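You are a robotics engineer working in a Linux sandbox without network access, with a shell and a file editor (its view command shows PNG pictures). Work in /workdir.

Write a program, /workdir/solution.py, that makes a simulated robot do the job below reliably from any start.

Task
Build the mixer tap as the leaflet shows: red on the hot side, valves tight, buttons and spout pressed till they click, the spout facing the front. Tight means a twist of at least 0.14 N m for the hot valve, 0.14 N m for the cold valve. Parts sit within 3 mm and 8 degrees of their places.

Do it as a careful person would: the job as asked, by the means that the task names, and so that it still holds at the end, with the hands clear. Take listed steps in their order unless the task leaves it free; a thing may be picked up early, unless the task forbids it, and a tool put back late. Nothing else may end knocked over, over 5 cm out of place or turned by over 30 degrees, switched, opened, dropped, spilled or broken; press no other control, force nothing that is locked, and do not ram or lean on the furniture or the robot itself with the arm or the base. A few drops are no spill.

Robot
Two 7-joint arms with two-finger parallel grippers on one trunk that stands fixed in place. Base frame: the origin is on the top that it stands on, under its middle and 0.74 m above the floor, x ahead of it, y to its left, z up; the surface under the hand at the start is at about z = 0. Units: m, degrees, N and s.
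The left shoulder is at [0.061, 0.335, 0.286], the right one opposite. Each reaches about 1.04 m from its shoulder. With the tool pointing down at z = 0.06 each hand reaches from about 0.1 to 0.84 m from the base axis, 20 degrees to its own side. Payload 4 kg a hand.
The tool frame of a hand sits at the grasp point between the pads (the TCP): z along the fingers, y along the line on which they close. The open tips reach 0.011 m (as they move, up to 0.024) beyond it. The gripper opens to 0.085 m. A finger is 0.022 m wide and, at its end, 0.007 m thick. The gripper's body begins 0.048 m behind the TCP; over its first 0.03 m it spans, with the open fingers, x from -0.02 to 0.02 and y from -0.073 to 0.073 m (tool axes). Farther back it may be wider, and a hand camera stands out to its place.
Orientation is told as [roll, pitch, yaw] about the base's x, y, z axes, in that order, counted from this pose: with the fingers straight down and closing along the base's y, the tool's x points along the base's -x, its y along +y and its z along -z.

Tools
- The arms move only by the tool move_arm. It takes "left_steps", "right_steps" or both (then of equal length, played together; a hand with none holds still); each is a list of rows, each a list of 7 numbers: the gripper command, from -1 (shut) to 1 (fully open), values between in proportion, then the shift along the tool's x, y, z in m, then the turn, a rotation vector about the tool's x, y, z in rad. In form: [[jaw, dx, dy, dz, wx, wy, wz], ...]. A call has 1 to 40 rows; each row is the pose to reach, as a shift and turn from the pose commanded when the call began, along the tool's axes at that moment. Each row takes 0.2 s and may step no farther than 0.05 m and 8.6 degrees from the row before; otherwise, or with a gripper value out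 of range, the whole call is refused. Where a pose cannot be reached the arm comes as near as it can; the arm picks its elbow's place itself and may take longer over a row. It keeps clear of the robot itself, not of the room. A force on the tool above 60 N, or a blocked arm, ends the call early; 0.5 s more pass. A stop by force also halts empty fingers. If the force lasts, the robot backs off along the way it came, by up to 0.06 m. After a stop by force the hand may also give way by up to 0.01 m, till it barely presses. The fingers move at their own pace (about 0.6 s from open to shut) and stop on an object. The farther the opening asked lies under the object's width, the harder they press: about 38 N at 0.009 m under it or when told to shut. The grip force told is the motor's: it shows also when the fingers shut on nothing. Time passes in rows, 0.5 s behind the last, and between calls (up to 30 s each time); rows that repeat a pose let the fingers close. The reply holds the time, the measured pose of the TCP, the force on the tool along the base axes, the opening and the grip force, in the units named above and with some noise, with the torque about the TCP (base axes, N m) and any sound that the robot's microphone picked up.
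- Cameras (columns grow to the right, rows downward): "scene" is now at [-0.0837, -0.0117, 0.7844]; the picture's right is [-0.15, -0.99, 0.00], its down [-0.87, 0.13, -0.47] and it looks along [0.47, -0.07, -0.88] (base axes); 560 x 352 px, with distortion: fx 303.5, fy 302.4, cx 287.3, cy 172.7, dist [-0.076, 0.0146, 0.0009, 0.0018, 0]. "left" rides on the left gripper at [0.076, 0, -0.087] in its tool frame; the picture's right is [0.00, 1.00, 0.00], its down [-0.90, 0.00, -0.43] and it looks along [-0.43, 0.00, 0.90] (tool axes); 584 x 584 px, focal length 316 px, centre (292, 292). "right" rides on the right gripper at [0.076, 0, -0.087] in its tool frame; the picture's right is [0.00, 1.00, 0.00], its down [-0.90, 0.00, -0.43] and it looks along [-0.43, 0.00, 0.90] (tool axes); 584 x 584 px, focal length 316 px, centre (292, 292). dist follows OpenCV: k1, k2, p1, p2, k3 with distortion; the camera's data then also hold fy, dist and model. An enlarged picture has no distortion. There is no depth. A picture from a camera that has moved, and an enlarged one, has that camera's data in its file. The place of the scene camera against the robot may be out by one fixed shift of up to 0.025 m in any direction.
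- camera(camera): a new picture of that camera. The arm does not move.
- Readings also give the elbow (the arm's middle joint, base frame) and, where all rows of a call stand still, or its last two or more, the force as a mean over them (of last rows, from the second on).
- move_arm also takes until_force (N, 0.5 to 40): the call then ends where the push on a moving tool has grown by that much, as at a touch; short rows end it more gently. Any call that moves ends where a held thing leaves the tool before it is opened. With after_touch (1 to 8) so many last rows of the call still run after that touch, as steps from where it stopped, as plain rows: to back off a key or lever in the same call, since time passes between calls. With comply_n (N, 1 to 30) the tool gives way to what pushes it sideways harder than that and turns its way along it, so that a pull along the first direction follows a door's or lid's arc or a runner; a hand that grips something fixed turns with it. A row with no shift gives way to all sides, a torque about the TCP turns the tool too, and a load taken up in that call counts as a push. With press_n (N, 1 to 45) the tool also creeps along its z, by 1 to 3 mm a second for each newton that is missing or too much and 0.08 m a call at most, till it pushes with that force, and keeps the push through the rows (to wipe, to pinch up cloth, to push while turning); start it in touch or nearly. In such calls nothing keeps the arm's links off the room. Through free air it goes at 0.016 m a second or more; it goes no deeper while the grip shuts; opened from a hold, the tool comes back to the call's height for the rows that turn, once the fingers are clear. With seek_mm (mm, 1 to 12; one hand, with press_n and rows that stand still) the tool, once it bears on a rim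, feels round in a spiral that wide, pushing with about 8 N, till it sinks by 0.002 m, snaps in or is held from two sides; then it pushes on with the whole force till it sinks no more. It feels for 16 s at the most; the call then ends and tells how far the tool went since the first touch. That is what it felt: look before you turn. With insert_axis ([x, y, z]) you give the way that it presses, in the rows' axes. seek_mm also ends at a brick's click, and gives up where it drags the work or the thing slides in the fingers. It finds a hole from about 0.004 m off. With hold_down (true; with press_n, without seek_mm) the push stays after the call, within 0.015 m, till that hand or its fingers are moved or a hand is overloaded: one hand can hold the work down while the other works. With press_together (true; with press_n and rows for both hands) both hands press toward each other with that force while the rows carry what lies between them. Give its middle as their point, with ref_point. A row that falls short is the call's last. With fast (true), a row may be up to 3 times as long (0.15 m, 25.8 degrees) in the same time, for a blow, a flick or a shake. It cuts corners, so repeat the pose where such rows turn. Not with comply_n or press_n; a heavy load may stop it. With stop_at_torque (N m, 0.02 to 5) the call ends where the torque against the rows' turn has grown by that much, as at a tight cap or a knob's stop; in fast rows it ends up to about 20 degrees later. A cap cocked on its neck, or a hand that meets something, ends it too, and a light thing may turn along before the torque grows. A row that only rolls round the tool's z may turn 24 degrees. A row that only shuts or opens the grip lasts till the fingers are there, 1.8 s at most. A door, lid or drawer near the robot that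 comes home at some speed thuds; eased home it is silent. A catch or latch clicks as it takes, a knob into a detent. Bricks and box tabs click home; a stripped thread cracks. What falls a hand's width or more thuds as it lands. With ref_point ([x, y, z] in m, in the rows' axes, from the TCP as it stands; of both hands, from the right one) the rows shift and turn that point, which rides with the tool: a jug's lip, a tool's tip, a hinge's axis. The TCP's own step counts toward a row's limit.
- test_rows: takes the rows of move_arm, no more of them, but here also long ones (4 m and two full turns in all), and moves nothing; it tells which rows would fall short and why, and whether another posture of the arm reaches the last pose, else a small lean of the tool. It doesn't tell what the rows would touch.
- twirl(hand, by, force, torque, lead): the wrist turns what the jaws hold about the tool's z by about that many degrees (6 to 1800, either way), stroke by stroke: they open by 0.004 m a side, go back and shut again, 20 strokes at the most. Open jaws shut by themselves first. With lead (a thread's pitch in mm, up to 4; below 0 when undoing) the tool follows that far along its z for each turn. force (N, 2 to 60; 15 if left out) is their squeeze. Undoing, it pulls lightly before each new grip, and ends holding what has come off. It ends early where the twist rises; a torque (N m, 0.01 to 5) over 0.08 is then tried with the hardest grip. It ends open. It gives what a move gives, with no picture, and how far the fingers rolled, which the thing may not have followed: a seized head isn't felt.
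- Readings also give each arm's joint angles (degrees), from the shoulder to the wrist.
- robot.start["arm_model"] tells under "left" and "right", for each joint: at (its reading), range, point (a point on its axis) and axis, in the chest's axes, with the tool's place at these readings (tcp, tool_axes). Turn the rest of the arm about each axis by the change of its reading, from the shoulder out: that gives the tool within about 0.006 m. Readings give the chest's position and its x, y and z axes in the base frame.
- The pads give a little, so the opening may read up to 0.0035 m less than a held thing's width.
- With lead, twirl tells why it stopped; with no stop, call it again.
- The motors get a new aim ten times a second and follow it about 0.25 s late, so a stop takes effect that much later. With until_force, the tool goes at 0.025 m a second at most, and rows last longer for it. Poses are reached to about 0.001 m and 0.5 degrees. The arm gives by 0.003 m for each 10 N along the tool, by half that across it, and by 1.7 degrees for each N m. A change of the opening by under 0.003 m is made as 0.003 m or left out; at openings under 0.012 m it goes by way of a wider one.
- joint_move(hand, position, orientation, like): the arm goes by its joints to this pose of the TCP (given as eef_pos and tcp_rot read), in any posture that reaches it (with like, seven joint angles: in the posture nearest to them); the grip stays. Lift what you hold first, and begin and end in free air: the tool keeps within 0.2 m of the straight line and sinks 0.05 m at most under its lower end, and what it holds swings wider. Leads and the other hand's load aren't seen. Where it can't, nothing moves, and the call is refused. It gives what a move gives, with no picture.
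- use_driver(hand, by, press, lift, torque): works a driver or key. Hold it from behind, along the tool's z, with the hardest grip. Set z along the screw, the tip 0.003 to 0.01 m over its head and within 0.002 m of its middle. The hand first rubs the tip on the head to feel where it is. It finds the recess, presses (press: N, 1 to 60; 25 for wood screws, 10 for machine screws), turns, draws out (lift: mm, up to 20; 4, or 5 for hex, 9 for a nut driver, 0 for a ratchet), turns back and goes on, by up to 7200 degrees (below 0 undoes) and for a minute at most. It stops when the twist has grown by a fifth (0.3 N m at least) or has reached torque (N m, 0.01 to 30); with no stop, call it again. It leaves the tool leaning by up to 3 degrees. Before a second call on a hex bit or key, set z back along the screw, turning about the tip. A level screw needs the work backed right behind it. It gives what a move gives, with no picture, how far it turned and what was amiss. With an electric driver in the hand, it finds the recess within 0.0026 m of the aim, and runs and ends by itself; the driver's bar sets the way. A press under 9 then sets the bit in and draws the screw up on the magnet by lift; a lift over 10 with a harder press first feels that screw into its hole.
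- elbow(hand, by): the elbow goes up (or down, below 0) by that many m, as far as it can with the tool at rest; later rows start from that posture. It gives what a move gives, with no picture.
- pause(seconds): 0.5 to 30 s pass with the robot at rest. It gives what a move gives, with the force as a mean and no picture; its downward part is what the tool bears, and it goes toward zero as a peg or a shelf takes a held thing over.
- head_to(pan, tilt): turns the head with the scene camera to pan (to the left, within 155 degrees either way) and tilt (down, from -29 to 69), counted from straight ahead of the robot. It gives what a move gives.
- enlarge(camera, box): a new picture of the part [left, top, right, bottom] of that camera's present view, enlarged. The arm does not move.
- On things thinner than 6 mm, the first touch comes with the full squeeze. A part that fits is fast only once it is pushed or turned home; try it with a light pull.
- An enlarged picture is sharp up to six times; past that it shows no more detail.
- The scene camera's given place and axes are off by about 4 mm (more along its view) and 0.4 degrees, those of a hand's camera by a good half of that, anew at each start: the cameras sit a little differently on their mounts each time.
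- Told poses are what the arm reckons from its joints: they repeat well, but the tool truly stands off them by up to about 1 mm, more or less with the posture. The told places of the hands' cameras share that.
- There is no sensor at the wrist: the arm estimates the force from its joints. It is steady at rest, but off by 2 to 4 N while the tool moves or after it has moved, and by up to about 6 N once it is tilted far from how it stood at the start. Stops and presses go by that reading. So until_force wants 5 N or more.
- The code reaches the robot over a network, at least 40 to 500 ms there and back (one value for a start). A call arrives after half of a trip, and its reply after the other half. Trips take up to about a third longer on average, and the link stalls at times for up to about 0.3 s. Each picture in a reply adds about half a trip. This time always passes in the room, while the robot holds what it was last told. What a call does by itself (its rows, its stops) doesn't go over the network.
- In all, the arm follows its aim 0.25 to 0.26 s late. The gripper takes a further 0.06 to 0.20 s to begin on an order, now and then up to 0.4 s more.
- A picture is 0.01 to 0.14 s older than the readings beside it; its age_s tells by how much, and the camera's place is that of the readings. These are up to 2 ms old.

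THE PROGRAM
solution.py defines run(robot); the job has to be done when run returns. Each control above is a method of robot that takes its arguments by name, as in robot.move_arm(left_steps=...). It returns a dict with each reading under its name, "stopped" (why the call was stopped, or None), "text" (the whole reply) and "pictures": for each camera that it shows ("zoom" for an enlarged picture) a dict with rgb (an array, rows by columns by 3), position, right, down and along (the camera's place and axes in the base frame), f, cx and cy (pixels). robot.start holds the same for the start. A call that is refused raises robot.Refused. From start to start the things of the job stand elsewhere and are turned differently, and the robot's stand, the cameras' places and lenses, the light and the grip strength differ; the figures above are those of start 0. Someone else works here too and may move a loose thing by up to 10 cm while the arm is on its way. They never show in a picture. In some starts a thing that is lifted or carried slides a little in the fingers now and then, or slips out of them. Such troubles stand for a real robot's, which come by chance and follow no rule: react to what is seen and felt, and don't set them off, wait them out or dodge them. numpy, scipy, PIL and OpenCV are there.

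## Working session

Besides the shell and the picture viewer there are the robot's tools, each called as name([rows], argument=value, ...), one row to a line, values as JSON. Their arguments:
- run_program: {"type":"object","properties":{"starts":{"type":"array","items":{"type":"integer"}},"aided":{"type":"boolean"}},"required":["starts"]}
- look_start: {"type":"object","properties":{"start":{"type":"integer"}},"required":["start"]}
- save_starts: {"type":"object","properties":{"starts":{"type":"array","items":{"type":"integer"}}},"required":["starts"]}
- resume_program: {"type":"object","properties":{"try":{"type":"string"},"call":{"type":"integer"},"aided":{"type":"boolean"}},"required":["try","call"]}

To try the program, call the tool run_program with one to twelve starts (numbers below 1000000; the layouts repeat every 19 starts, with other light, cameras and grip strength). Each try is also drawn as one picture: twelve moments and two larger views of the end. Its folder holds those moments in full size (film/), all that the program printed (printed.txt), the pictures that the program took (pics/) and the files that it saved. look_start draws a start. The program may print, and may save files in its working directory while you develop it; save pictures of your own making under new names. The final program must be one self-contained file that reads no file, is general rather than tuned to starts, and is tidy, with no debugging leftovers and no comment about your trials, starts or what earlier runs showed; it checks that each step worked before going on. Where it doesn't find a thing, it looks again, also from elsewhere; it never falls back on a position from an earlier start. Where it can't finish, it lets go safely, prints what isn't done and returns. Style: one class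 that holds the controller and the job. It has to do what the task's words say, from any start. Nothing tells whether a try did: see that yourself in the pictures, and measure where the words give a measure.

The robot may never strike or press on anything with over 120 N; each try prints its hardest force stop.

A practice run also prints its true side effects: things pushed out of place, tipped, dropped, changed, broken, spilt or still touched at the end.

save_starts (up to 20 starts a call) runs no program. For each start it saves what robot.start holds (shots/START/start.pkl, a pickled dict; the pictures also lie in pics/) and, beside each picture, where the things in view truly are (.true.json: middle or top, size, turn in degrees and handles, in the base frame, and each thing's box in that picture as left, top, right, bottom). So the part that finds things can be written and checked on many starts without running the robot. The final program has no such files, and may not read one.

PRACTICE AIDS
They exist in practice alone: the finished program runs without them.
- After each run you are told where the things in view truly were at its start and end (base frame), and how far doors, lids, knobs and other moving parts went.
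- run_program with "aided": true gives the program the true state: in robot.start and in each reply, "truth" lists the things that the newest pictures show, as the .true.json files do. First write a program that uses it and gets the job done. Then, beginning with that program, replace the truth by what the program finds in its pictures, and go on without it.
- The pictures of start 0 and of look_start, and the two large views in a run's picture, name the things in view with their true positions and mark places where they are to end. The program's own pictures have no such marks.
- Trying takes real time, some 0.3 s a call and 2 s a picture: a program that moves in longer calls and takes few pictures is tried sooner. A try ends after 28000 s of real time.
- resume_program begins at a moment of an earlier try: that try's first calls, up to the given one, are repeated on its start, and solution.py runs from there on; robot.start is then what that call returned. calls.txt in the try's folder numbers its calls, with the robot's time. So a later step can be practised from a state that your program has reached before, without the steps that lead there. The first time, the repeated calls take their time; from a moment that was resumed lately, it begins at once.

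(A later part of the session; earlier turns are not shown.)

run_program(starts=[8,0,16], aided=true)

```text
start 8: the program ran to its end; ended at 1210 s after 579 calls; force stops 0; side effects: none; picture: runs/013_start8/film.png
truly, at the start (base frame, m): fibre washer middle [0.29, 0.275, 0.023], turned -90.0 degrees; valve cover middle [0.362, 0.367, 0.036], turned -51.0 degrees; cross handle middle [0.472, 0.426, 0.021], turned -80.0 degrees; fibre washer middle [0.29, -0.095, 0.023], turned -90.0 degrees; valve cover middle [0.298, -0.17, 0.036], turned -177.0 degrees; cross handle middle [0.471, -0.242, 0.021], turned 64.0 degrees; spout ring middle [0.468, -0.025, 0.019], turned 83.0 degrees; hot valve middle [0.365, 0.275, 0.046], turned -90.0 degrees; hot button middle [0.453, 0.328, 0.018], turned -98.0 degrees; cold valve middle [0.365, -0.095, 0.046], turned -90.0 degrees; cold button middle [0.463, -0.143, 0.018], turned 33.0 degrees; spout middle [0.45, 0.137, 0.03], turned 20.0 degrees; tap leaflet middle [0.631, 0.117, 0.133], turned -91.0 degrees; tap body middle [0.315, 0.09, 0.045], turned -90.0 degrees; tap parts board middle [0.375, 0.09, 0.014], turned -90.0 degrees
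truly, at the end (base frame, m): fibre washer middle [0.316, 0.014, 0.068], turned -105.0 degrees; valve cover middle [0.315, 0.166, 0.072], turned -111.0 degrees; cross handle middle [0.315, 0.166, 0.104], turned -89.0 degrees; fibre washer middle [0.315, 0.165, 0.068], turned -105.0 degrees; valve cover middle [0.316, 0.013, 0.072], turned 168.0 degrees; cross handle middle [0.316, 0.014, 0.104], turned 90.0 degrees; spout ring middle [0.316, 0.09, 0.055], turned 113.0 degrees; hot valve middle [0.315, 0.166, 0.088], turned -87.0 degrees; hot button middle [0.315, 0.166, 0.12], turned -129.0 degrees; cold valve middle [0.315, 0.014, 0.088], turned -90.0 degrees; cold button middle [0.315, 0.014, 0.12], turned 48.0 degrees; spout middle [0.272, 0.091, 0.151], turned -91.0 degrees; tap body middle [0.315, 0.09, 0.045], turned -90.0 degrees; tap leaflet middle [0.631, 0.117, 0.133], turned -91.0 degrees; tap parts board middle [0.375, 0.09, 0.014], turned -90.0 degrees
hot washer: it is not where it was expected
cold washer: it is not where it was expected
cold washer: it is not where it was expected
cold washer: it is not where it was expected
cold washer: it is not where it was expected
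cold washer: it is not where it was expected
cold washer: it is not where it was expected
The tap is built.
[1210.1 c558 cpu139] end

start 0: the program ran to its end; ended at 1016 s after 374 calls; force stops 0; side effects: none; picture: runs/013_start0/film.png
truly, at the start (base frame, m): fibre washer middle [0.24, 0.175, 0.023], turned -90.0 degrees; valve cover middle [0.336, 0.346, 0.031], turned -148.0 degrees; cross handle middle [0.454, 0.337, 0.016], turned -164.0 degrees; fibre washer middle [0.24, -0.195, 0.023], turned -90.0 degrees; valve cover middle [0.222, -0.347, 0.036], turned 136.0 degrees; cross handle middle [0.309, -0.346, 0.021], turned -36.0 degrees; spout ring middle [0.434, -0.128, 0.019], turned -75.0 degrees; hot valve middle [0.315, 0.175, 0.046], turned -90.0 degrees; hot button middle [0.405, 0.219, 0.018], turned 5.0 degrees; cold valve middle [0.315, -0.195, 0.046], turned -90.0 degrees; cold button middle [0.405, -0.27, 0.018], turned -90.0 degrees; spout middle [0.4, 0.037, 0.03], turned 20.0 degrees; tap leaflet middle [0.6, -0.028, 0.133], turned -90.0 degrees; tap parts board middle [0.325, -0.01, 0.014], turned -90.0 degrees; tap body middle [0.265, -0.01, 0.045], turned -90.0 degrees
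truly, at the end (base frame, m): valve cover middle [0.265, 0.065, 0.072], turned 118.0 degrees; cross handle middle [0.455, 0.338, 0.015], turned -164.0 degrees; fibre washer middle [0.197, -0.088, 0.014], turned -49.0 degrees; valve cover middle [0.265, -0.087, 0.072], turned 122.0 degrees; cross handle middle [0.265, -0.087, 0.104], turned 0.0 degrees; spout ring middle [0.434, -0.128, 0.019], turned -75.0 degrees; hot valve middle [0.265, 0.066, 0.088], turned -89.0 degrees; hot button middle [0.405, 0.219, 0.018], turned 5.0 degrees; cold button middle [0.405, -0.27, 0.018], turned -90.0 degrees; spout middle [0.4, 0.037, 0.03], turned 19.0 degrees
cold valve: it does not go onto its place
cold valve: it does not come tight
hot handle: there is no way to grasp it
hot handle: there is no way to grasp it
hot handle: there is no way to grasp it
hot handle: there is no way to grasp it
hot handle: there is no way to grasp it
hot handle: there is no way to grasp it
hot handle: there is no way to grasp it
hot handle: there is no way to grasp it
Not done: hot handle, hot button, cold button, ring, spout.
[1015.7 c353 cpu65] end

start 16: the program ran to its end; ended at 1099 s after 601 calls; force stops 0; side effects: none; picture: runs/013_start16/film.png
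truly, at the start (base frame, m): fibre washer middle [0.24, 0.175, 0.023], turned -90.0 degrees; valve cover middle [0.512, 0.307, 0.023], turned -96.0 degrees; cross handle middle [0.312, 0.292, 0.021], turned -45.0 degrees; fibre washer middle [0.24, -0.195, 0.023], turned -90.0 degrees; valve cover middle [0.142, -0.298, 0.023], turned -83.0 degrees; cross handle middle [0.325, -0.285, 0.021], turned -70.0 degrees; spout ring middle [0.352, -0.133, 0.019], turned 180.0 degrees; hot valve middle [0.315, 0.175, 0.046], turned -90.0 degrees; hot button middle [0.405, 0.25, 0.018], turned -90.0 degrees; cold valve middle [0.315, -0.195, 0.046], turned -90.0 degrees; cold button middle [0.405, -0.27, 0.018], turned -90.0 degrees; spout middle [0.4, 0.037, 0.03], turned 20.0 degrees; tap body middle [0.265, -0.01, 0.045], turned -90.0 degrees; tap parts board middle [0.325, -0.01, 0.014], turned -90.0 degrees; tap leaflet middle [0.585, -0.058, 0.133], turned -93.0 degrees
truly, at the end (base frame, m): fibre washer middle [0.265, 0.066, 0.068], turned -120.0 degrees; valve cover middle [0.265, 0.066, 0.072], turned 130.0 degrees; cross handle middle [0.266, 0.066, 0.104], turned -90.0 degrees; fibre washer middle [0.264, -0.085, 0.068], turned -60.0 degrees; valve cover middle [0.265, -0.087, 0.072], turned -49.0 degrees; cross handle middle [0.265, -0.086, 0.104], turned 0.0 degrees; spout ring middle [0.265, -0.01, 0.055], turned -151.0 degrees; hot valve middle [0.265, 0.066, 0.088], turned -90.0 degrees; hot button middle [0.265, 0.066, 0.12], turned -120.0 degrees; cold valve middle [0.265, -0.086, 0.088], turned -90.0 degrees; cold button middle [0.265, -0.086, 0.12], turned -45.0 degrees; spout middle [0.219, -0.021, 0.151], turned -76.0 degrees
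spout: it is not where it was expected
spout: it is not where it was expected
spout: it is not where it was expected
spout: it is not where it was expected
spout: it is not where it was expected
spout: it is not where it was expected
spout: it is not where it was expected
spout: it is not where it was expected
Not done: spout.
[1099.3 c578 cpu84] end
```

```bash
cd /workdir; ls runs | tail; wc -l src/*.py dev/*.py; for s in 8 0 16; do wc runs/013_start$s/log.txt; done
```

```text
010_start3
010_start4
010_start7
011_start8
012_start0
012_start16
012_start8
013_start0
013_start16
013_start8
   194 src/p1.py
   322 src/p2.py
   200 src/p3.py
   353 src/p4.py
   509 src/p5.py
   115 dev/base.py
    43 dev/e1.py
    28 dev/e2.py
    53 dev/e3.py
    78 dev/e4.py
    78 dev/e5.py
    17 dev/e6.py
    18 dev/e7.py
     8 dev/ed.py
  1578 dev/full.py
    10 dev/k0.py
   106 dev/log.py
     5 dev/mod.py
    39 dev/o.py
    36 dev/off.py
    12 dev/pl.py
    20 dev/pl2.py
    12 dev/pl3.py
    13 dev/s1.py
    19 dev/s2.py
    17 dev/s3.py
    12 dev/s4.py
     9 dev/s5.py
     3 dev/t1.py
     6 dev/t2.py
    18 dev/t3.py
     7 dev/tr.py
     7 dev/tu_cover.py
     7 dev/tu_wv.py
    74 dev/tune.py
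   122 dev/vis.py
    13 dev/w1.py
  4161 total
  328  3931 22502 runs/013_start8/log.txt
  236  2903 16734 runs/013_start0/log.txt
  337  4190 23622 runs/013_start16/log.txt
```

```bash
cd /workdir; cat src/p1.py src/p2.py
```

```text
"""Builds the mixer tap that the leaflet shows.

Parts are found by fitting their drawn edges to the pictures, taken with a grasp that is planned
for wherever they lie, and put home by sight and touch. Each one is looked at again before the
next step begins.

Poses are 4 x 4 matrices. Lengths are in m and angles in degrees; the drawings of parts are in mm.
A RuntimeError stands for a setback from which a step may start over.
"""
from contextlib import suppress
from itertools import dropwhile, product
from types import SimpleNamespace as Record

import cv2
import numpy as np
from numpy.linalg import inv, norm
from scipy import ndimage
from scipy.spatial.transform import Rotation


# ---------------------------------------------------------------------------------- geometry

def unit(v):
    return v / (norm(v, axis=-1, keepdims=True) + 1e-12)


def shift(x=0.0, y=0.0, z=0.0):
    pose = np.eye(4)
    pose[:3, 3] = x, y, z
    return pose


def turn(axis, degrees):
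    """The rotation, or the array of rotations, about the axis 'x', 'y' or 'z'."""
    angle = np.radians(degrees)
    i, j = {'x': (1, 2), 'y': (2, 0), 'z': (0, 1)}[axis]
    pose = np.zeros(np.shape(angle) + (4, 4)) + np.eye(4)
    pose[..., i, i] = pose[..., j, j] = np.cos(angle)
    pose[..., j, i], pose[..., i, j] = np.sin(angle), -np.sin(angle)
    return pose


CIRCLE = turn('z', np.arange(0, 360, 20))[:, :3, 0]


def as_pose(step):
    """The pose of a shift and a rotation vector (rad)."""
    pose = shift(*step[:3])
    pose[:3, :3] = cv2.Rodrigues(np.array(step[3:6], float))[0]
    return pose


def as_step(pose):
    return np.r_[pose[:3, 3], Rotation.from_matrix(pose[:3, :3]).as_rotvec()]


def apart(a, b):
    """The distance and the angle between two poses."""
    step = as_step(inv(a) @ b)
    return norm(step[:3]), np.degrees(norm(step[3:]))


def moved(pose, points):
    return np.atleast_2d(points) @ np.swapaxes(pose[..., :3, :3], -1, -2) + pose[..., None, :3, 3]


def tilt_of(pose):
    return np.degrees(np.arccos(np.clip(pose[..., 2, 2], -1, 1)))


def heading_of(pose):
    return np.degrees(np.arctan2(pose[..., 1, 0] - pose[..., 0, 1], pose[..., 0, 0] + pose[..., 1, 1]))


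def wrapped(degrees, period=360):
    return (degrees + period / 2) % period - period / 2


def cylinder_gaps(points, cylinders):
    """Distances from points to the nearest of some cylinders, each a row of end, end, radius."""
    middle, span = (cylinders[:, :3] + cylinders[:, 3:6]) / 2, cylinders[:, 3:6] - cylinders[:, :3]
    axis = unit(span)
    along = points @ axis.T - (middle * axis).sum(1)
    square = (points ** 2).sum(-1)[..., None] - 2 * points @ middle.T + (middle ** 2).sum(1)
    side = np.sqrt(np.maximum(square - along ** 2, 0)) - cylinders[:, 6]
    end = abs(along) - norm(span, axis=1) / 2
    outside = np.hypot(np.maximum(side, 0), np.maximum(end, 0))
    return (outside + np.minimum(np.maximum(side, end), 0)).min(-1, initial=1.0)


def moved_cylinders(pose, cylinders):
    return np.c_[moved(pose, cylinders[:, :3]), moved(pose, cylinders[:, 3:6]), cylinders[:, 6]]


# --------------------------------------------------------------------------------- the robot

HANDS = {'left': 1, 'right': -1}
DOWN = turn('y', 180)
SHOULDER, UPPER_ARM, FOREARM, WRIST_TO_TCP = np.array([0.06, 0.33, 0.285]), 0.4208, 0.3143, 0.3095
JOINT_LOW = np.array([-160, -115, -160, 20, -160, -108, -163])
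JOINT_HIGH = np.array([160, 115, 160, 139, 160, 108, 163])
SWIVELS = np.array([0, -15, 15, -32, 32, -55, 55])
FULLY_OPEN = 0.085
HAND_CAMERA = shift(0.0758, 0, -0.0866) @ turn('y', -25.51) @ turn('z', 90)
TRUNK = np.array([[0, 0, 0, -0.05, 0, 0.85, 0.07],
                  [0.06, 0.33, 0, 0.06, 0.33, 0.34, 0.06],
                  [0.06, -0.33, 0, 0.06, -0.33, 0.34, 0.06]])


def mirrored(hand, pose):
    """The right arm is the mirror image of the left one."""
    mirror = np.diag([1.0, HANDS[hand], 1.0, 1.0])
    return mirror @ pose @ mirror


def links(hand, joints):
    """The poses of shoulder, elbow, wrist and tool at these joint angles."""
    j = np.moveaxis(joints, -1, 0)
    shoulder = shift(*SHOULDER) @ turn('z', -j[0]) @ turn('y', j[1]) @ turn('z', j[2])
    elbow = shoulder @ shift(z=UPPER_ARM) @ turn('y', j[3])
    wrist = elbow @ shift(z=FOREARM) @ turn('z', j[4]) @ turn('y', j[5]) @ turn('z', j[6] + 180)
    return [mirrored(hand, link) for link in (shoulder, elbow, wrist, wrist @ shift(z=WRIST_TO_TCP))]


def zyz_angles(pose):
    return np.stack([np.degrees(np.arctan2(pose[..., 1, 2], pose[..., 0, 2])), tilt_of(pose),
                     np.degrees(np.arctan2(pose[..., 2, 1], -pose[..., 2, 0]))], -1)


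def postures(hand, tools):
    """For each tool pose, the joint angles of several postures and their strain (inf: no reach)."""
    tools = mirrored(hand, tools)[:, None]
    x, y, z = np.moveaxis(tools[..., :3, 3] - WRIST_TO_TCP * tools[..., :3, 2] - SHOULDER, -1, 0)
    cosine = (x * x + y * y + z * z - UPPER_ARM ** 2 - FOREARM ** 2) / (2 * UPPER_ARM * FOREARM)
    bend = np.arccos(np.clip(cosine, -1, 1))
    lead = np.arctan2(FOREARM * np.sin(bend), UPPER_ARM + FOREARM * np.cos(bend))
    upper = (turn('z', np.degrees(np.arctan2(y, x))) @ turn('y', np.degrees(np.arctan2(np.hypot(x, y), z)))
             @ turn('z', SWIVELS) @ turn('y', -np.degrees(lead)))
    bend = np.degrees(bend) + 0 * SWIVELS
    shoulder = zyz_angles(upper)
    shoulder = np.where(abs(shoulder[..., 2:]) > 90, shoulder * [1, -1, 1] + [180, 0, 180], shoulder)
    wrist = zyz_angles(np.swapaxes(upper @ turn('y', bend), -1, -2) @ tools) - [0, 0, 180]
    joints = np.concatenate([shoulder * [-1, 1, 1], bend[..., None], wrist], -1)
    joints = wrapped(np.concatenate([joints, joints * [1, 1, 1, 1, 1, -1, 1] + [0, 0, 0, 0, 180, 0, 180]], 1))
    room = np.minimum(joints - JOINT_LOW, JOINT_HIGH - joints)
    strain = (0.4 * abs(np.tile(SWIVELS, 2)) + np.maximum([20, 20, 20, 5, 50, 15, 20] - room, 0).sum(-1)
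              + 2 * np.maximum(18 - abs(joints[..., 5]), 0))
    return joints, np.where(room.min(-1) > 0, strain, np.inf)


def arm_spheres(hand, joints):
    """Spheres (centres, radii) round the upper arm and the forearm."""
    shoulder, elbow = links(hand, joints)[:2]
    marks = np.outer([0.5, 0.75, 1], [0, 0, 1])
    return np.concatenate([moved(shoulder, marks * UPPER_ARM), moved(elbow, marks * FOREARM)], -2), 0.075


def tip_reach(opening):
    """How far the fingertips stand beyond the TCP."""
    return 0.011 + (np.sqrt(0.057 ** 2 - (opening / 2 - 0.0049) ** 2) - 0.0428) * 13 / 14


def hand_spheres(opening, fingers=True):
    """Spheres (centres, radii) that make up the hand, in the tool frame."""
    half, tip = 500 * opening, 1000 * tip_reach(opening)
    balls = [(0, 0, -z, 50) for z in (180, 220, 265, 310)] + [(0, 0, -105, 43), (0, 0, -140, 45)]
    balls += [(0, y, -68, 21) for y in (-22, 0, 22)] + [(55, y, -145, 27) for y in (-25, 0, 25)]
    balls += [(78, 0, -95, 24), (48, 0, -110, 24), (-40, 0, -90, 22)]
    for x, side in product((-7, 7), (-1, 1)):
        balls += [(x, side * (48 + half / 4), -62, 16), (x, side * (34 + half * 0.6), -44, 13),
                  (x, side * (half + 16), tip - 50, 12)]
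    if fingers:
        for x, side in product((-1, 0, 1), (-1, 1)):
            balls += [(11 * x, side * (half + y), tip, 0) for y in (0, 7)]
            balls += [((11 - r) * x, side * (half + r), tip - back, r)
                      for back, r in ((4, 3.5), (11, 4), (19, 5), (28, 6.5), (38, 8.5))]
    balls = np.array(balls) / 1000
    return balls[:, :3], balls[:, 3]


def behind_fingers(points, opening):
    """Which of these points, in the hand camera's frame, the fingers hide."""
    half, tip = opening / 2, tip_reach(opening)
    eye = HAND_CAMERA[:3, 3]
    rays = points @ HAND_CAMERA[:3, :3].T + 1e-9
    rays[:, 1] = abs(rays[:, 1])
    hidden = np.zeros(len(points), bool)
    for low, high in (((-0.012, half - 0.0005, tip - 0.04), (0.012, half + 0.011, tip + 0.001)),
                      ((-0.021, half - 0.004, -0.07), (0.021, half + 0.035, tip - 0.036)),
                      ((-0.021, -0.001, -0.1), (0.021, 0.075, -0.046))):
        a, b = (low - eye) / rays, (high - eye) / rays
        hidden |= np.minimum(a, b).max(1) < np.minimum(np.maximum(a, b).min(1), 1.02)
    return hidden


# ------------------------------------------------------------------------------------- sight

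VOXEL = 0.0005
FINE = (2, 1.2, 0.7, 0.35)  # mm: the search widths of a close fit


def make_view(rgb, focal, centre, camera, opening=None):
    """A picture without distortion. The opening is that of the fingers in a hand's picture.

    Where the picture has a fourth channel and that is 0, its edges are ignored.
    """
    return Record(rgb=rgb, focal=focal, centre=np.array(centre), camera=camera, opening=opening, fields={})


def pixels(view, seen):
    """The pixels of points that are given in the camera's frame."""
    return view.centre + view.focal * seen[..., :2] / np.maximum(seen[..., 2:], 1e-3)


def project(view, points):
    return pixels(view, (points - view.camera[:3, 3]) @ view.camera[:3, :3])


def at_height(view, pixel, z):
    """The points at height z that these pixels show."""
    ray = (pixel - view.centre) / view.focal @ view.camera[:3, :2].T + view.camera[:3, 2]
    return view.camera[:3, 3] + ray * (z - view.camera[2, 3]) / np.minimum(ray[..., 2:], -1e-3)


def magnification(view, point):
    """Pixels per metre at a point."""
    return view.focal / ((point - view.camera[:3, 3]) @ view.camera[:3, 2])


def sample(image, pixel):
    count = pixel.size // 2
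    grid = np.zeros((count // 1024 * 1024 + 1024, 2), np.float32)
    grid[:count] = pixel.reshape(-1, 2) - 0.5
    values = cv2.remap(image, grid.reshape(-1, 1024, 2), None, cv2.INTER_LINEAR)
    return values.reshape(len(grid), -1)[:count].reshape(*pixel.shape[:-1], -1)


def cropped(view, point, radius, cell):
    """The part of a view round a point, with pixels no finer than cell."""
    scale, size = magnification(view, point), np.array(view.rgb.shape[1::-1])
    middle, shrink = project(view, point), min(1, 1 / (cell * scale))
    low = np.clip(middle - 1.25 * radius * scale, 0, size - 40).astype(int)
    high = np.clip(middle + 1.25 * radius * scale, low + 40, size).astype(int)
    rgb = cv2.resize(view.rgb[low[1]:high[1], low[0]:high[0]], None, fx=shrink, fy=shrink,
                     interpolation=cv2.INTER_AREA)
    return make_view(rgb, view.focal * shrink, (view.centre - low) * shrink, view.camera, view.opening)


def blank_out(view, cylinders):
    """Has the edges ignored where these cylinders show in a view."""
    if view.rgb.shape[2] == 3:
        view.rgb = np.dstack([view.rgb, np.ones_like(view.rgb[..., 0])])
    mask = view.rgb[..., 3].copy()
    for a, b, radius in zip(cylinders[:, :3], cylinders[:, 3:6], cylinders[:, 6] + 0.003):
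        rim = radius * CIRCLE[:, :2] @ np.linalg.svd([b - a])[2][1:]
        ends = np.r_[a + rim - 0.002 * unit(b - a), b + rim + 0.002 * unit(b - a)]
        if (magnification(view, ends) > 0).all():
            cv2.fillConvexPoly(mask, cv2.convexHull(project(view, ends).astype(np.int32)), 0)
    view.rgb[..., 3], view.fields = mask, {}


def stitched(tiles):
    """One view out of several enlarged ones that were taken from the same place."""
    focal, size = tiles[0].focal, np.array(tiles[0].rgb.shape[1::-1])
    low = np.min([-t.centre / t.focal for t in tiles], 0) * focal
    high = np.max([(size - t.centre) / t.focal for t in tiles], 0) * focal
    width, height = (int(n) for n in high - low)
    total = np.zeros((height, width, 4), np.float32)
    for tile in tiles:
        feather = np.outer(*(np.bartlett(n + 2)[1:-1] ** 2 for n in tile.rgb.shape[:2]))[..., None]
        scale = focal / tile.focal
        warp = np.c_[scale * np.eye(2), (0.5 - tile.centre) * scale - low - 0.5]
        total += cv2.warpAffine(np.dstack([tile.rgb * feather, feather]).astype(np.float32), warp, (width, height))
    rgb = (total[..., :3] / np.maximum(total[..., 3:], 1e-20)).round().astype(np.uint8)
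    return make_view(rgb, focal, -low, tiles[0].camera, tiles[0].opening)


def gradients(view):
    """The gradients of a view as vectors of twice their angle, and their energy."""
    image = cv2.GaussianBlur(16 * np.sqrt(view.rgb[..., :3].astype(np.float32) + 4), (0, 0), 0.8)
    gx, gy = cv2.Scharr(image, -1, 1, 0) / 32, cv2.Scharr(image, -1, 0, 1) / 32
    xx, yy, xy = (np.einsum('ijk,ijk->ij', a, b) for a, b in ((gx, gx), (gy, gy), (gx, gy)))
    return np.dstack([xx - yy, 2 * xy]) * view.rgb[..., 3:].min(2, initial=1, keepdims=True), xx + yy


def edge_field(view, blur=0.0):
    """The edges of a view as vectors of twice their angle, about 1 long whatever their contrast."""
    if 'sharp' not in view.fields:
        vectors, energy = gradients(view)
        level = cv2.GaussianBlur(energy, (0, 0), 2.0) + 0.3 * energy + 3 * np.median(energy[::3, ::3]) + 1
        view.fields['sharp'] = vectors / level[..., None]
    octave = round(2 * np.log2(max(blur, 0.5)))
    if octave <= -2:
        return view.fields['sharp']
    if octave not in view.fields:
        gain = np.float32(np.sqrt(1 + 2.0 ** octave))
        view.fields[octave] = cv2.GaussianBlur(view.fields['sharp'], (0, 0), 2 ** (octave / 2)) * gain
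    return view.fields[octave]


def doubled(normals):
    return np.stack([normals[:, 0] ** 2 - normals[:, 1] ** 2, 2 * normals[:, 0] * normals[:, 1]], 1)


def pattern_of(line):
    """What an outline expects of the edge field, less what mere straight lines would give."""
    expected = doubled(line.normal)
    expected -= line.weight @ expected / (line.weight.sum() + 1e-9)
    return expected * line.weight[:, None] / max(line.weight.sum(), 0.6 * line.total, 1e-9)


def make_shape(pieces, loops=(), gap=0.002):
    """The edges of a thing made of turned pieces, and of closed loops of straight edges.

    A piece is a profile and its pose. The profile's corners run anticlockwise; each is radius and
    height in mm, then optionally the weight of its rim and that of the outline of the next side.
    """
    rims, sides, hull, profiles = [], [], [], []
    for corners, pose in pieces:
        table = np.array([(corner + (1, 1))[:4] for corner in corners], float)
        profile = table[:, :2] / 1000
        runs = np.roll(profile, -1, 0) - profile
        normals = unit(runs[:, ::-1] * [1, -1])
        origin, (x, y, z) = pose[:3, 3], pose[:3, :3].T
        profiles.append((profile, origin, z))
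        for i, (radius, height) in enumerate(profile):
            angles = np.linspace(0, 2 * np.pi, max(12, int(2 * np.pi * radius / gap)), endpoint=False)[:, None]
            out = np.cos(angles) * x + np.sin(angles) * y
            hull.append(origin + radius * out + height * z)
            if radius > 0 and table[i, 2] > 0:
                bisector = unit(normals[i] + normals[i - 1])
                rims.append(np.c_[hull[-1], np.cross(z, out), bisector[0] * out + bisector[1] * z,
                                  np.full(len(out), table[i, 2])])
            count = int(norm(runs[i]) / gap + 0.4)
            if normals[i, 0] > 0.1 and table[i, 3] > 0:
                sides += [np.r_[profile[i] + runs[i] * (k + 0.5) / count, normals[i], table[i, 3], origin, x, y, z]
                          for k in range(count)]
    for loop in loops:
        loop = np.array(loop) / 1000
        for a, b in zip(loop, np.roll(loop, -1, 0)):
            rims.append([np.r_[p, unit(b - a), 0, 0, 1, 1] for p in np.linspace(a, b, int(norm(b - a) / gap / 2))])
    hull = np.concatenate(hull)
    low = hull.min(0) - 0.002
    solid = np.zeros(((hull.max(0) + 0.002 - low) / VOXEL).astype(int) + 1, bool)
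    for profile, origin, axis in profiles:
        fill_turned(solid, low, profile, origin, axis)
    return Record(rims=np.concatenate(rims), sides=np.reshape(sides, (-1, 17)), low=low, solid=solid,
                  hull=hull[::max(1, len(hull) // 150)], middle=(hull.min(0) + hull.max(0)) / 2, sketches={})


def fill_turned(solid, low, profile, origin, axis):
    """Marks the voxels that lie inside one turned piece."""
    (radius, top), bottom = profile.max(0), profile[:, 1].min() - 0.001
    section = np.zeros((int((top - bottom) * 1e4) + 20, int(radius * 1e4) + 20), np.uint8)
    cv2.fillPoly(section, [np.round((profile - [0, bottom]) * 1e4).astype(np.int32)], 1)
    ends, pad = origin + np.outer([bottom, top], axis), radius * np.sqrt(1.0001 - axis ** 2)
    first = np.maximum((ends.min(0) - pad - low) / VOXEL, 0).astype(int)
    last = np.minimum((ends.max(0) + pad - low) / VOXEL + 1, solid.shape).astype(int)
    grid = np.ix_(*[(low[k] + (np.arange(first[k], last[k]) + 0.5) * VOXEL - origin[k]).astype(np.float32)
                    for k in range(3)])
    z = sum(g * np.float32(a) for g, a in zip(grid, axis))
    r = np.sqrt(np.maximum(sum(g * g for g in grid) - z * z, 0))
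    solid[tuple(map(slice, first, last))] |= section[
        np.clip(((z - np.float32(bottom)) * 1e4).astype(np.int16), 0, len(section) - 1),
        np.minimum((r * 1e4).astype(np.int16), section.shape[1] - 1)] > 0


def self_hidden(shape, points, eye):
    steps = np.arange(0.0005, 0.06, 0.0012)[:, None]
    cells = (((points - shape.low)[:, None] + unit(eye - points)[:, None] * steps) / VOXEL).astype(np.int32)
    return shape.solid.ravel()[np.ravel_multi_index(np.moveaxis(cells, -1, 0), shape.solid.shape, 'clip')].any(1)


def edges_from(shape, eye):
    """The rims and outlines that an eye sees: rows of point, tangent, outward normal and weight."""
    r, height, out, up, weight = shape.sides[:, :5].T[..., None]
    origin, x, y, z = np.split(shape.sides[:, 5:], 4, 1)
    ex, ey, ez = (((eye - origin) * axis).sum(1, keepdims=True) for axis in (x, y, z))
    cosine = (out * r - up * (ez - height)) / (out * np.hypot(ex, ey) + 1e-9)
    edges = [shape.rims]
    for side in (1, -1):
        angle = np.arctan2(ey, ex) + side * np.arccos(np.clip(cosine, -1, 1))
        e = np.cos(angle) * x + np.sin(angle) * y
        rows = np.c_[origin + r * e + height * z, out * z - up * e, out * e + up * z, weight]
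        edges.append(rows[abs(cosine[:, 0]) < 0.97])
    edges = np.concatenate(edges)
    return edges[~self_hidden(shape, edges[:, :3] + 0.0006 * edges[:, 6:9], eye)]


def sketch_from(shape, eye):
    """A thinned-out edges_from that is kept for all eyes in about that direction."""
    key = (*np.round(6 * unit(eye - shape.middle)), norm(eye) < 0.45)
    if key not in shape.sketches:
        edges = edges_from(shape, shape.middle + unit(np.array(key[:3])) * (0.2 if key[3] else 0.8))
        shape.sketches[key] = edges[::len(edges) // 130 + 1].astype(np.float32)
    return shape.sketches[key]


def outline(shape, view, seen_pose, edges_of=edges_from):
    """Where the edges of a shape, posed in the camera's frame, fall in a view."""
    rotation, position = seen_pose[:3, :3], seen_pose[:3, 3]
    edges = edges_of(shape, -position @ rotation)
    seen = edges[:, :3] @ rotation.T + position
    pixel, scale = pixels(view, seen), view.focal / seen[:, 2]
    tangent = 1e4 * (pixels(view, seen + 1e-4 * edges[:, 3:6] @ rotation.T) - pixel)
    length = np.hypot(*tangent.T) + 1e-9
    weight = edges[:, 9] * np.minimum(length / scale, 1)
    keep = (pixel > 3).all(1) & (pixel < np.array(view.rgb.shape[1::-1]) - 3).all(1) & (weight > 0.05)
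    if view.opening is not None:
        keep &= ~behind_fingers(seen, view.opening)
    return Record(points=edges[keep, :3], pixel=pixel[keep], weight=weight[keep], scale=scale[keep],
                  normal=(tangent[:, ::-1] * [1, -1] / length[:, None])[keep], total=weight.sum())


def support(shape, view, seen_pose):
    """How well a view bears out the edges of a posed shape: 0 by chance, near 1 at best."""
    line = outline(shape, view, seen_pose)
    if len(line.pixel) < 12:
        return 0.0
    found = sample(edge_field(view, 0.0002 * line.scale.mean()), line.pixel)
    return float((found / np.maximum(norm(found, axis=1), 1)[:, None] * pattern_of(line)).sum())


def align(shape, views, seen_pose, spread, widths):
    """The numbers x with which seen_pose(x, view) lays the shape's edges best on those of the views.

    spread tells how far each number may lie from 0; widths (mm) narrow the search round by round.
    """
    spread = np.asarray(spread, float)
    x, steps = np.zeros(len(spread)), np.linspace(-3, 3, 31)
    for width in np.array(widths) / 1000:
        slopes, profiles, weights = [], [], []
        for view in views:
            line = outline(shape, view, seen_pose(x, view))
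            if len(line.pixel) < 8:
                continue
            nudged = pixels(view, moved(np.array([seen_pose(x + d, view) for d in 1e-5 * np.eye(len(x))]), line.points))
            slopes.append((((nudged - line.pixel) * line.normal).sum(2) * 1e5 / line.scale / width).T)
            across = line.pixel[:, None] + (line.normal * line.scale[:, None] * width)[:, None] * steps[:, None]
            found = sample(edge_field(view, 0.15 * width * line.scale.mean()), across)
            profiles.append(np.maximum((found * doubled(line.normal)[:, None]).sum(2), 0) ** 2)
            weights.append(line.weight)
        if not slopes:
            break
        slopes, profiles, weights = map(np.concatenate, (slopes, profiles, weights))
        change = np.zeros(len(x))
        for sigma in (1.2, 1, 0.8, 0.7, 0.6, 0.5, 0.45, 0.4, 0.4, 0.4):
            votes = profiles * np.exp(-0.5 * ((steps - (slopes @ change)[:, None]) / sigma) ** 2)
            mass = votes.sum(1)
            pull = slopes.T * (0.1 * weights * mass / (mass + 0.3) / sigma ** 2)
            change = np.linalg.solve(pull @ slopes + np.diag(spread ** -2),
                                     pull @ (votes @ steps / (mass + 1e-9)) - x / spread ** 2)
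        x = x + change
    return x


def fit(shape, views, pose, spread, widths=FINE):
    """Refines a pose; spread is that of its shift and its turn (rad). Gives the pose and its support in each view.

    The shape may look a little larger or smaller than drawn, so its size tells its distance only roughly.
    """
    pivot = shift(*moved(pose, shape.middle)[0])
    local = inv(pivot) @ pose
    seen_pivot = {id(view): inv(view.camera) @ pivot for view in views}

    def seen_pose(x, view):
        return seen_pivot[id(view)] @ as_pose(x) @ np.diag([1 + x[6]] * 3 + [1]) @ local

    x = align(shape, views, seen_pose, [*spread, 0.008], widths)
    return pivot @ as_pose(x) @ local, [support(shape, view, seen_pose(x, view)) for view in views]


def slide_over(shape, view, poses, reach):
    """Slides each pose over a view by up to reach. Gives the best place of each and its score."""
    middles = moved(poses, shape.middle)[:, 0]
    span = 2 * int(reach * magnification(view, middles[0]) / 2 + 1)
    field = np.pad(edge_field(view, 1.4), ((span, span), (span, span), (0, 0))).view(np.complex64)[..., 0]
    windows = np.lib.stride_tricks.sliding_window_view(field, (2 * span + 1,) * 2)[..., ::2, ::2]
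    slides, scores = np.zeros((len(poses), 2)), np.zeros(len(poses))
    for i, seen_pose in enumerate(inv(view.camera) @ poses):
        line = outline(shape, view, seen_pose, sketch_from)
        columns, rows = line.pixel.astype(int).T
        match = np.einsum('i,ijk', (pattern_of(line) @ [1, -1j]).astype(np.complex64), windows[rows, columns]).real
        scores[i], slides[i] = match.max(), np.unravel_index(match.argmax(), match.shape)[::-1]
    poses = poses.copy()
    poses[:, :3, 3] += at_height(view, project(view, middles) + 2 * slides - span, middles[:, 2:]) - middles
    return poses, scores


def busy_spots(view, size, z=0.025):
    """Places at height z where bold edges of many directions crowd within size, and how densely."""
    if 'bold' not in view.fields:
        vectors, energy = gradients(view)
        bold = np.dstack([vectors, norm(vectors, axis=2)]) / (energy[..., None] + 100)
        view.fields['bold'] = cv2.resize(bold, None, fx=0.25, fy=0.25, interpolation=cv2.INTER_AREA)
    scale = magnification(view, at_height(view, np.array(view.rgb.shape[1::-1]) / 2, z))
    smooth = cv2.GaussianBlur(view.fields['bold'], (0, 0), 0.4 * size * scale / 4)
    crowd = smooth[..., 2] - norm(smooth[..., :2], axis=2)
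    peaks = crowd == ndimage.maximum_filter(crowd, int(size * scale / 4) + 3)
    return at_height(view, 4 * np.argwhere(peaks)[:, ::-1] + 2, z), crowd[peaks] / crowd.max()


def hue_at(view, points):
    """'red' or 'blue' if many of these points look so, else None."""
    if len(points) < 3:
        return None
    red, green, blue = np.log(sample(view.rgb, project(view, points))[:, :3] + 8.0).T
    shares = {'red': np.mean(red - green > 0.42), 'blue': np.mean(blue - red > 0.45)}
    return max(shares, key=shares.get) if max(shares.values()) > 0.25 else None


def is_wood(rgb):
    """Tells the warm table top from the board, the paper and the walls."""
    warmth = np.log(rgb[..., 0] + 8.0) - np.log(rgb[..., 2] + 8.0)
    return warmth > np.percentile(warmth, 90) - 0.35
```

```bash
cd /workdir; cat src/p3.py
```

```text
# ------------------------------------------------------------------------ the tap and its bench
# The bench frame lies on the table under the middle of the tap body, with the front toward -x.
# A part's frame lies in the middle of its foot, with z up along its axis.

HERE = np.eye(4)
SEAT_SPAN = 0.076
BOARD_MIDDLE, BOARD_SIZE = 0.06, (0.26, 0.68)
SIDE_WALL, BACK_WALL, FRONT_EDGE = 0.595, 0.43, -0.365
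LEAFLET_FOOT, LEAFLET_SLOPE, LEAFLET_WIDTH, LEAFLET_TOP = 0.205, 54, 0.42, 0.27
# Blocks that stand on the table, as middle x and y, half sizes and top: board, body, its plate, the spout's
# cradle, and the rests of washers and valves.
BLOCKS = np.array([(60, 0, 130, 340, 12), (0, 0, 45, 125, 38), (0, 0, 28, 104, 48),
                   (90.5, 94, 17, 4, 20), (90.5, 23, 17, 4, 20), (135, -34, 4, 17, 20),
                   (-25, 185, 10.5, 10.5, 21), (-25, -185, 10.5, 10.5, 21), (50, 185, 8, 8, 14.5), (50, -185, 8, 8, 14.5)]) / 1000


def upright(x, y, *steps):
    """Cylinders on one upright axis, each given as radius, foot and top in mm."""
    return [(x, y, foot, x, y, top, radius) for radius, foot, top in steps]


BOSS_POSTS = np.array(upright(0, 0, (16, 0, 78)) + [
    post for y in (-76, 76) for post in upright(0, y, (18.3, 0, 66), (11, 0, 68.8))]) / 1000
POSTS = np.r_[BOSS_POSTS, np.array([
    post for side in (-1, 1) for post in upright(-25, 185 * side, (15, 0, 21), (11, 0, 25))
    + upright(50, 185 * side, (12.5, 0, 28.5)) + upright(60, 275 * side, (4, 0, 24))]) / 1000]

SEAT = [(8.5, 46, 0), (19, 46, 0), (19, 64.5), (17.5, 66), (11, 66, 0.7), (11, 68.3, 0.7), (10.5, 68.8, 0.7),
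        (9, 68.8), (8.5, 68.3)]
SOCKET = [(8.5, 46, 0), (16, 46, 0), (16, 76.8), (14.8, 78), (9.7, 78), (8.5, 76.8)]
WASHER = [(12, 0.1, 0.3), (16.5, 0.1, 0.3), (17, 0.6), (17, 3.4), (16.5, 3.9, 0.5), (12, 3.9, 0.5), (11.5, 3.4),
          (11.5, 0.6)]
STEM = [(0, 34.7), (4, 34.7, 0.5), (4, 61.5, 0.5), (3, 63.2, 0.5), (0, 63.2)]
VALVE = [(0, 0), (6, 0, 0.5), (7, 1, 0.5), (7, 14.5, 0), (14.5, 14.5, 0), (14.9, 15.7), (14, 18, 0, 0), (14, 31.8, 1.5),
         (13.2, 34.7)] + STEM[1:]
COVER = [(20, 0), (24.6, 0, 0.5), (24.6, 3.7), (22.7, 5.5), (22.8, 35.2, 0), (22, 38.4, 0), (19.6, 41.9), (18.4, 42.6),
         (12.8, 47), (5.5, 47), (5.5, 44.3, 0.5), (20, 36, 0)]
HUB = [(5.7, 0), (9.8, 0), (11, 1.2), (11, 16.8), (9.8, 18), (5.7, 18), (4.5, 16.8), (4.5, 1.2)]
SPOKE = [(0, 10), (4.2, 10, 0), (3.3, 19, 0), (5, 22, 0), (5.5, 24.5, 0), (5, 26.5, 0), (3.5, 28.5, 0.5), (0, 28.5)]
BUTTON = [(4.2, 0), (9.9, 0, 0.5), (10.5, 0.6), (10.5, 6.3), (9.6, 7, 0.7, 0), (9.6, 8.6, 0, 0), (10.5, 8.8),
          (10.5, 10.2), (8.3, 12), (0, 12), (0, 6), (4.2, 6, 0)]
RING = [(17, 0), (24, 0), (24, 8), (19.5, 14), (17, 14)]
RISER = [(0, 0), (7, 0), (8, 1), (8, 5), (8, 7), (8, 12), (8, 14), (8, 22, 0.5), (12.2, 22, 0.5), (13.2, 23),
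         (13.2, 28), (12.2, 29), (10, 29, 0.5), (10, 132, 0), (0, 132)]
OUTLET = [(0, 0), (10.5, 0), (11.5, 1), (11.5, 20), (0, 20)]
BEND = [(0, -6.5), (10, -6.5, 0), (10, 6.5, 0), (0, 6.5)]

BOSSES = [(SOCKET, HERE), (SEAT, shift(y=SEAT_SPAN)), (SEAT, shift(y=-SEAT_SPAN))]
SPOKES = [(SPOKE, shift(z=0.0115) @ turn('z', a) @ turn('y', 90)) for a in (0, 90, 180, 270)]
ARC = [(BEND, shift(-0.044, 0, 0.132) @ turn('y', -a) @ shift(0.0437)) for a in np.arange(7.5, 180, 15)]
SPOUT = [(RISER, HERE), (OUTLET, shift(-0.088, 0, 0.1105))] + ARC

BODY = make_shape(BOSSES)
BENCH = make_shape(BOSSES, [[(x + dx * a, y + dy * b, top) for a, b in ((-1, -1), (1, -1), (1, 1), (-1, 1))]
                            for x, y, dx, dy, top in 1000 * BLOCKS[:2]], gap=0.003)
DOTS = {side: np.array([(-35.6 + x, 91.5 * side + y, 38) for x, y in product((-2, 0, 2), repeat=2)]) / 1000
        for side in (-1, 1)}

LEANS = (0, 10, 20, 32, 45, 55, 65, 80, 90, 115, 125, 135)


def grips(spins, width, height, depths, leans=LEANS, shifts=(0,), cost=0):
    """Ways to hold a part, each with the tool's pose in the part's frame.

    The jaws close across the part's axis, at the given height and spin. The fingers lean from that
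    axis, reach past it by one of the depths, and may be shifted sideways (all in mm).
    """
    return [Record(width=width / 1000, lean=lean,
                   cost=cost + 1.5 * min(abs(lean), 90) + 25 * depths.index(depth) + 3 * abs(aside),
                   tool=(turn('z', spin) @ shift(z=height / 1000) @ turn('y', lean) @ DOWN
                         @ shift(aside / 1000, 0, depth / 1000 - tip_reach(width / 1000))))
            for spin, lean, depth, aside in product(spins, sorted({*leans, *(-a for a in leans)}), depths, shifts)
            if lean or not aside]


def make_kind(name, pieces, solids, holds, onto, home, entry, tilts, lays, spins=(0,), tint=None, **traits):
    """A kind of part.

    onto lists the profiles that show at its place, each with its height. home and entry are the
    heights of its foot when it is put there, and where it first meets the tap. It may be found resting
    at the tilts and spins given, and be laid down at the tilts in lays. tint lists radius and height of
    rings just over its red or blue. Its traits: it looks the same after a spin by period, may be put on at
    some headings, has to end aligned with the body, has a fastening that draws it in by travel, and
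    is in place within slack.
    """
    shape = make_shape(pieces)
    size = norm(shape.hull - shape.middle, axis=1).max()
    cell = float(np.clip(size / 30, 0.0006, 0.002))
    rests = [turn('z', heading) @ turn('y', tilt) @ turn('z', spin) for tilt, spin in product(tilts, spins)
             for heading in np.linspace(0, 360, int(0.9 * np.sin(np.radians(tilt)) * size / cell + 1), False)]
    rings = tint and np.concatenate([radius * CIRCLE + [0, 0, z] for radius, z in tint]) / 1000
    traits = {'period': 15, 'aligned': False, 'fastening': None, 'travel': 0, 'slack': 0.002,
              'colours': ('red', 'blue') if tint else (None, None), **traits}
    traits.setdefault('headings', np.arange(0, 360, traits['period']))
    return Record(name=name, shape=shape, size=size, cell=cell, solids=np.array(solids) / 1000, grips=holds,
                  place=make_shape([(profile, shift(z=z / 1000)) for profile, z in onto]), home=home / 1000,
                  entry=entry / 1000, rests=np.array(rests), lays=lays, spins=spins, tint=rings, **traits)


ASIDE = (0, -6, 6)
KINDS = [
    make_kind('washer', [(WASHER, HERE)], upright(0, 0, (17, 0, 4)),
              grips([0], 34, 2, (1.6, 1, 0.4), LEANS[:4], ASIDE), [(SEAT, 0)], 66, 68.8,
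              (0, 20, 40, 60), (0, 45), tint=[(14.5, 4.7)], colours=('red', 'red'), slack=0.0015),
    make_kind('valve', [(VALVE, HERE)], upright(0, 0, (8, 0, 15), (15.5, 14.5, 35), (4, 35, 63)),
              grips([0, 60, 120], 27.5, 26, (6, 3), LEANS[:9]), [(SEAT, 0), (WASHER, 66)], 61, 70,
              (0, 72, 90, 108), (90,), tint=[(9, 35.7), (14.5, 33.5)], period=180, headings=(0, 90, 180, 270),
              fastening='thread', travel=0.0045),
    make_kind('cover', [(COVER, HERE)], upright(0, 0, (23.5, 0, 41), (17, 41, 47)),
              grips([0], 47, 28, (10, 5)), [(SEAT, 0), (VALVE, 56.5)], 48, 78,
              (0, 15, 30, 45, 90, 180), (0, 90)),
    make_kind('handle', [(HUB, HERE)] + SPOKES,
              upright(0, 0, (11, 0, 18)) + [(-28.5, 0, 11.5, 28.5, 0, 11.5, 5.5), (0, -28.5, 11.5, 0, 28.5, 11.5, 5.5)],
              grips([45], 36, 11.5, (8.5, 5), LEANS[:2]) + grips([0], 57, 11.5, (7, 4), LEANS, ASIDE, cost=30),
              [(COVER, 48), (STEM, 56.5)], 95, 119.5,
              (0, 15, 30, 45, 150, 180), (0, 35, 50, 65), range(0, 90, 15), period=90, aligned=True),
    make_kind('button', [(BUTTON, HERE)], upright(0, 0, (10.5, 0, 12)),
              grips([0], 21, 6, (4.2, 2.5), LEANS, ASIDE), [(HUB, 95), (STEM, 56.5)], 115.5, 119.5,
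              (0, 25, 90, 180), (0, 35, 50, 90), tint=[(5, 12.7), (10.9, 10.6)], fastening='snap', travel=0.0015, slack=0.0025),
    make_kind('ring', [(RING, HERE)], upright(0, 0, (24, 0, 14)),
              grips([0], 48, 6, (4, 2.5), LEANS, ASIDE), [(SOCKET, 0)], 48, 78,
              (0, 15, 30, 45, 160, 180), (0, 35, 50, 65)),
    make_kind('spout', SPOUT,
              upright(0, 0, (8, 0, 22), (13.5, 22, 28), (10, 28, 132)) + upright(-88, 0, (11.5, 110, 132))
              + [(*1000 * moved(pose, np.array([[0, 0, -0.007], [0, 0, 0.007]])).ravel(), 10) for _, pose in ARC],
              grips([-90, 90], 20, 83, (10, 6, 3), (32, 40, 50, 65, 90)), [(SOCKET, 0), (RING, 48)], 58, 78,
              (90,), (90,), (-90, 90), period=360, headings=(0, -20, 20, -40, 40), aligned=True,
              fastening='snap', travel=0.002, slack=0.003)]


def sides_of(kind):
    return (0,) if kind.name in ('ring', 'spout') else (1, -1)


def make_steps(hot_side):
    """The leaflet's steps in order. The sides of a pair take turns at coming first, which saves a change of hands."""
    steps = []
    for number, kind in enumerate(KINDS):
        for side in sides_of(kind)[::(-1) ** number]:
            axis = shift(y=side * SEAT_SPAN)
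            steps.append(Record(kind=kind, title={hot_side: 'hot ', -hot_side: 'cold ', 0: ''}[side] + kind.name,
                                tint=kind.colours[side != hot_side],
                                axis=axis, goals=axis @ shift(z=kind.home) @ turn('z', kind.headings),
                                part=None, fast=False, turnovers=0))
    return steps


def middle_of(kind, pose):
    return moved(pose, kind.shape.middle)[..., 0, :]


def solids_of(part):
    return moved_cylinders(part.pose, part.kind.solids)


def followed(kind, before, after):
    """The least motion that takes a part from one pose to another, given its symmetry."""
    period = kind.period if kind.aligned else 1e-3
    spin = heading_of(inv(before) @ after)
    return after @ turn('z', wrapped(spin, period) - spin) @ inv(before)


def favour(poses):
    """A head start for the poses in which parts rest most often: upright, or else lying or upside down."""
    tilt = tilt_of(poses)
    return 0.05 * (tilt < 8) + 0.04 * (abs(wrapped(tilt, 90)) < 8)


def varied_best(poses, scores, count):
    """The best few of some scored poses that are not alike."""
    chosen = []
    for i in np.argsort(-scores)[:12 * count]:
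        if len(chosen) < count and all(poses[i, :3, 2] @ poses[j, :3, 2] < 0.97
                                       or norm(poses[i, :3, 3] - poses[j, :3, 3]) > 0.004 for j in chosen):
            chosen.append(i)
    return poses[chosen], scores[chosen]


def best_fit(kind, views, guesses, rise, tip, widths=FINE, floor=None):
    """The pose of a resting part, fitted from the best of some guesses, and its support in the last view.

    rise and tip tell how far off its height and its tilt (rad) may be. A part that nearly stands
    upright is taken to do so, and to stand on the floor if it is near it.
    """
    def fitted(guess, height, tilt):
        new, supports = fit(kind.shape, views, guess, [0.006, 0.006, height, tilt, tilt, 0.2], widths)
        return Record(pose=new, seen=supports[-1], merit=np.mean(supports))

    best = max((fitted(guess, rise, tip) for guess in guesses), key=lambda found: found.merit + favour(found.pose))
    if tilt_of(best.pose) < 10:
        level = shift(*middle_of(kind, best.pose)) @ turn('z', heading_of(best.pose)) @ shift(*-kind.shape.middle)
        sink = floor(moved(level, kind.shape.hull)).max() - level[2, 3] if floor else np.inf
        if abs(sink) < 0.006:
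            ray = middle_of(kind, level) - views[-1].camera[:3, 3]
            level, rise = shift(*sink * ray / ray[2]) @ level, 0.0003
        level = fitted(level, rise, 1e-6)
        if level.merit > best.merit - 0.05:
            best = level
    return best.pose, best.seen
```

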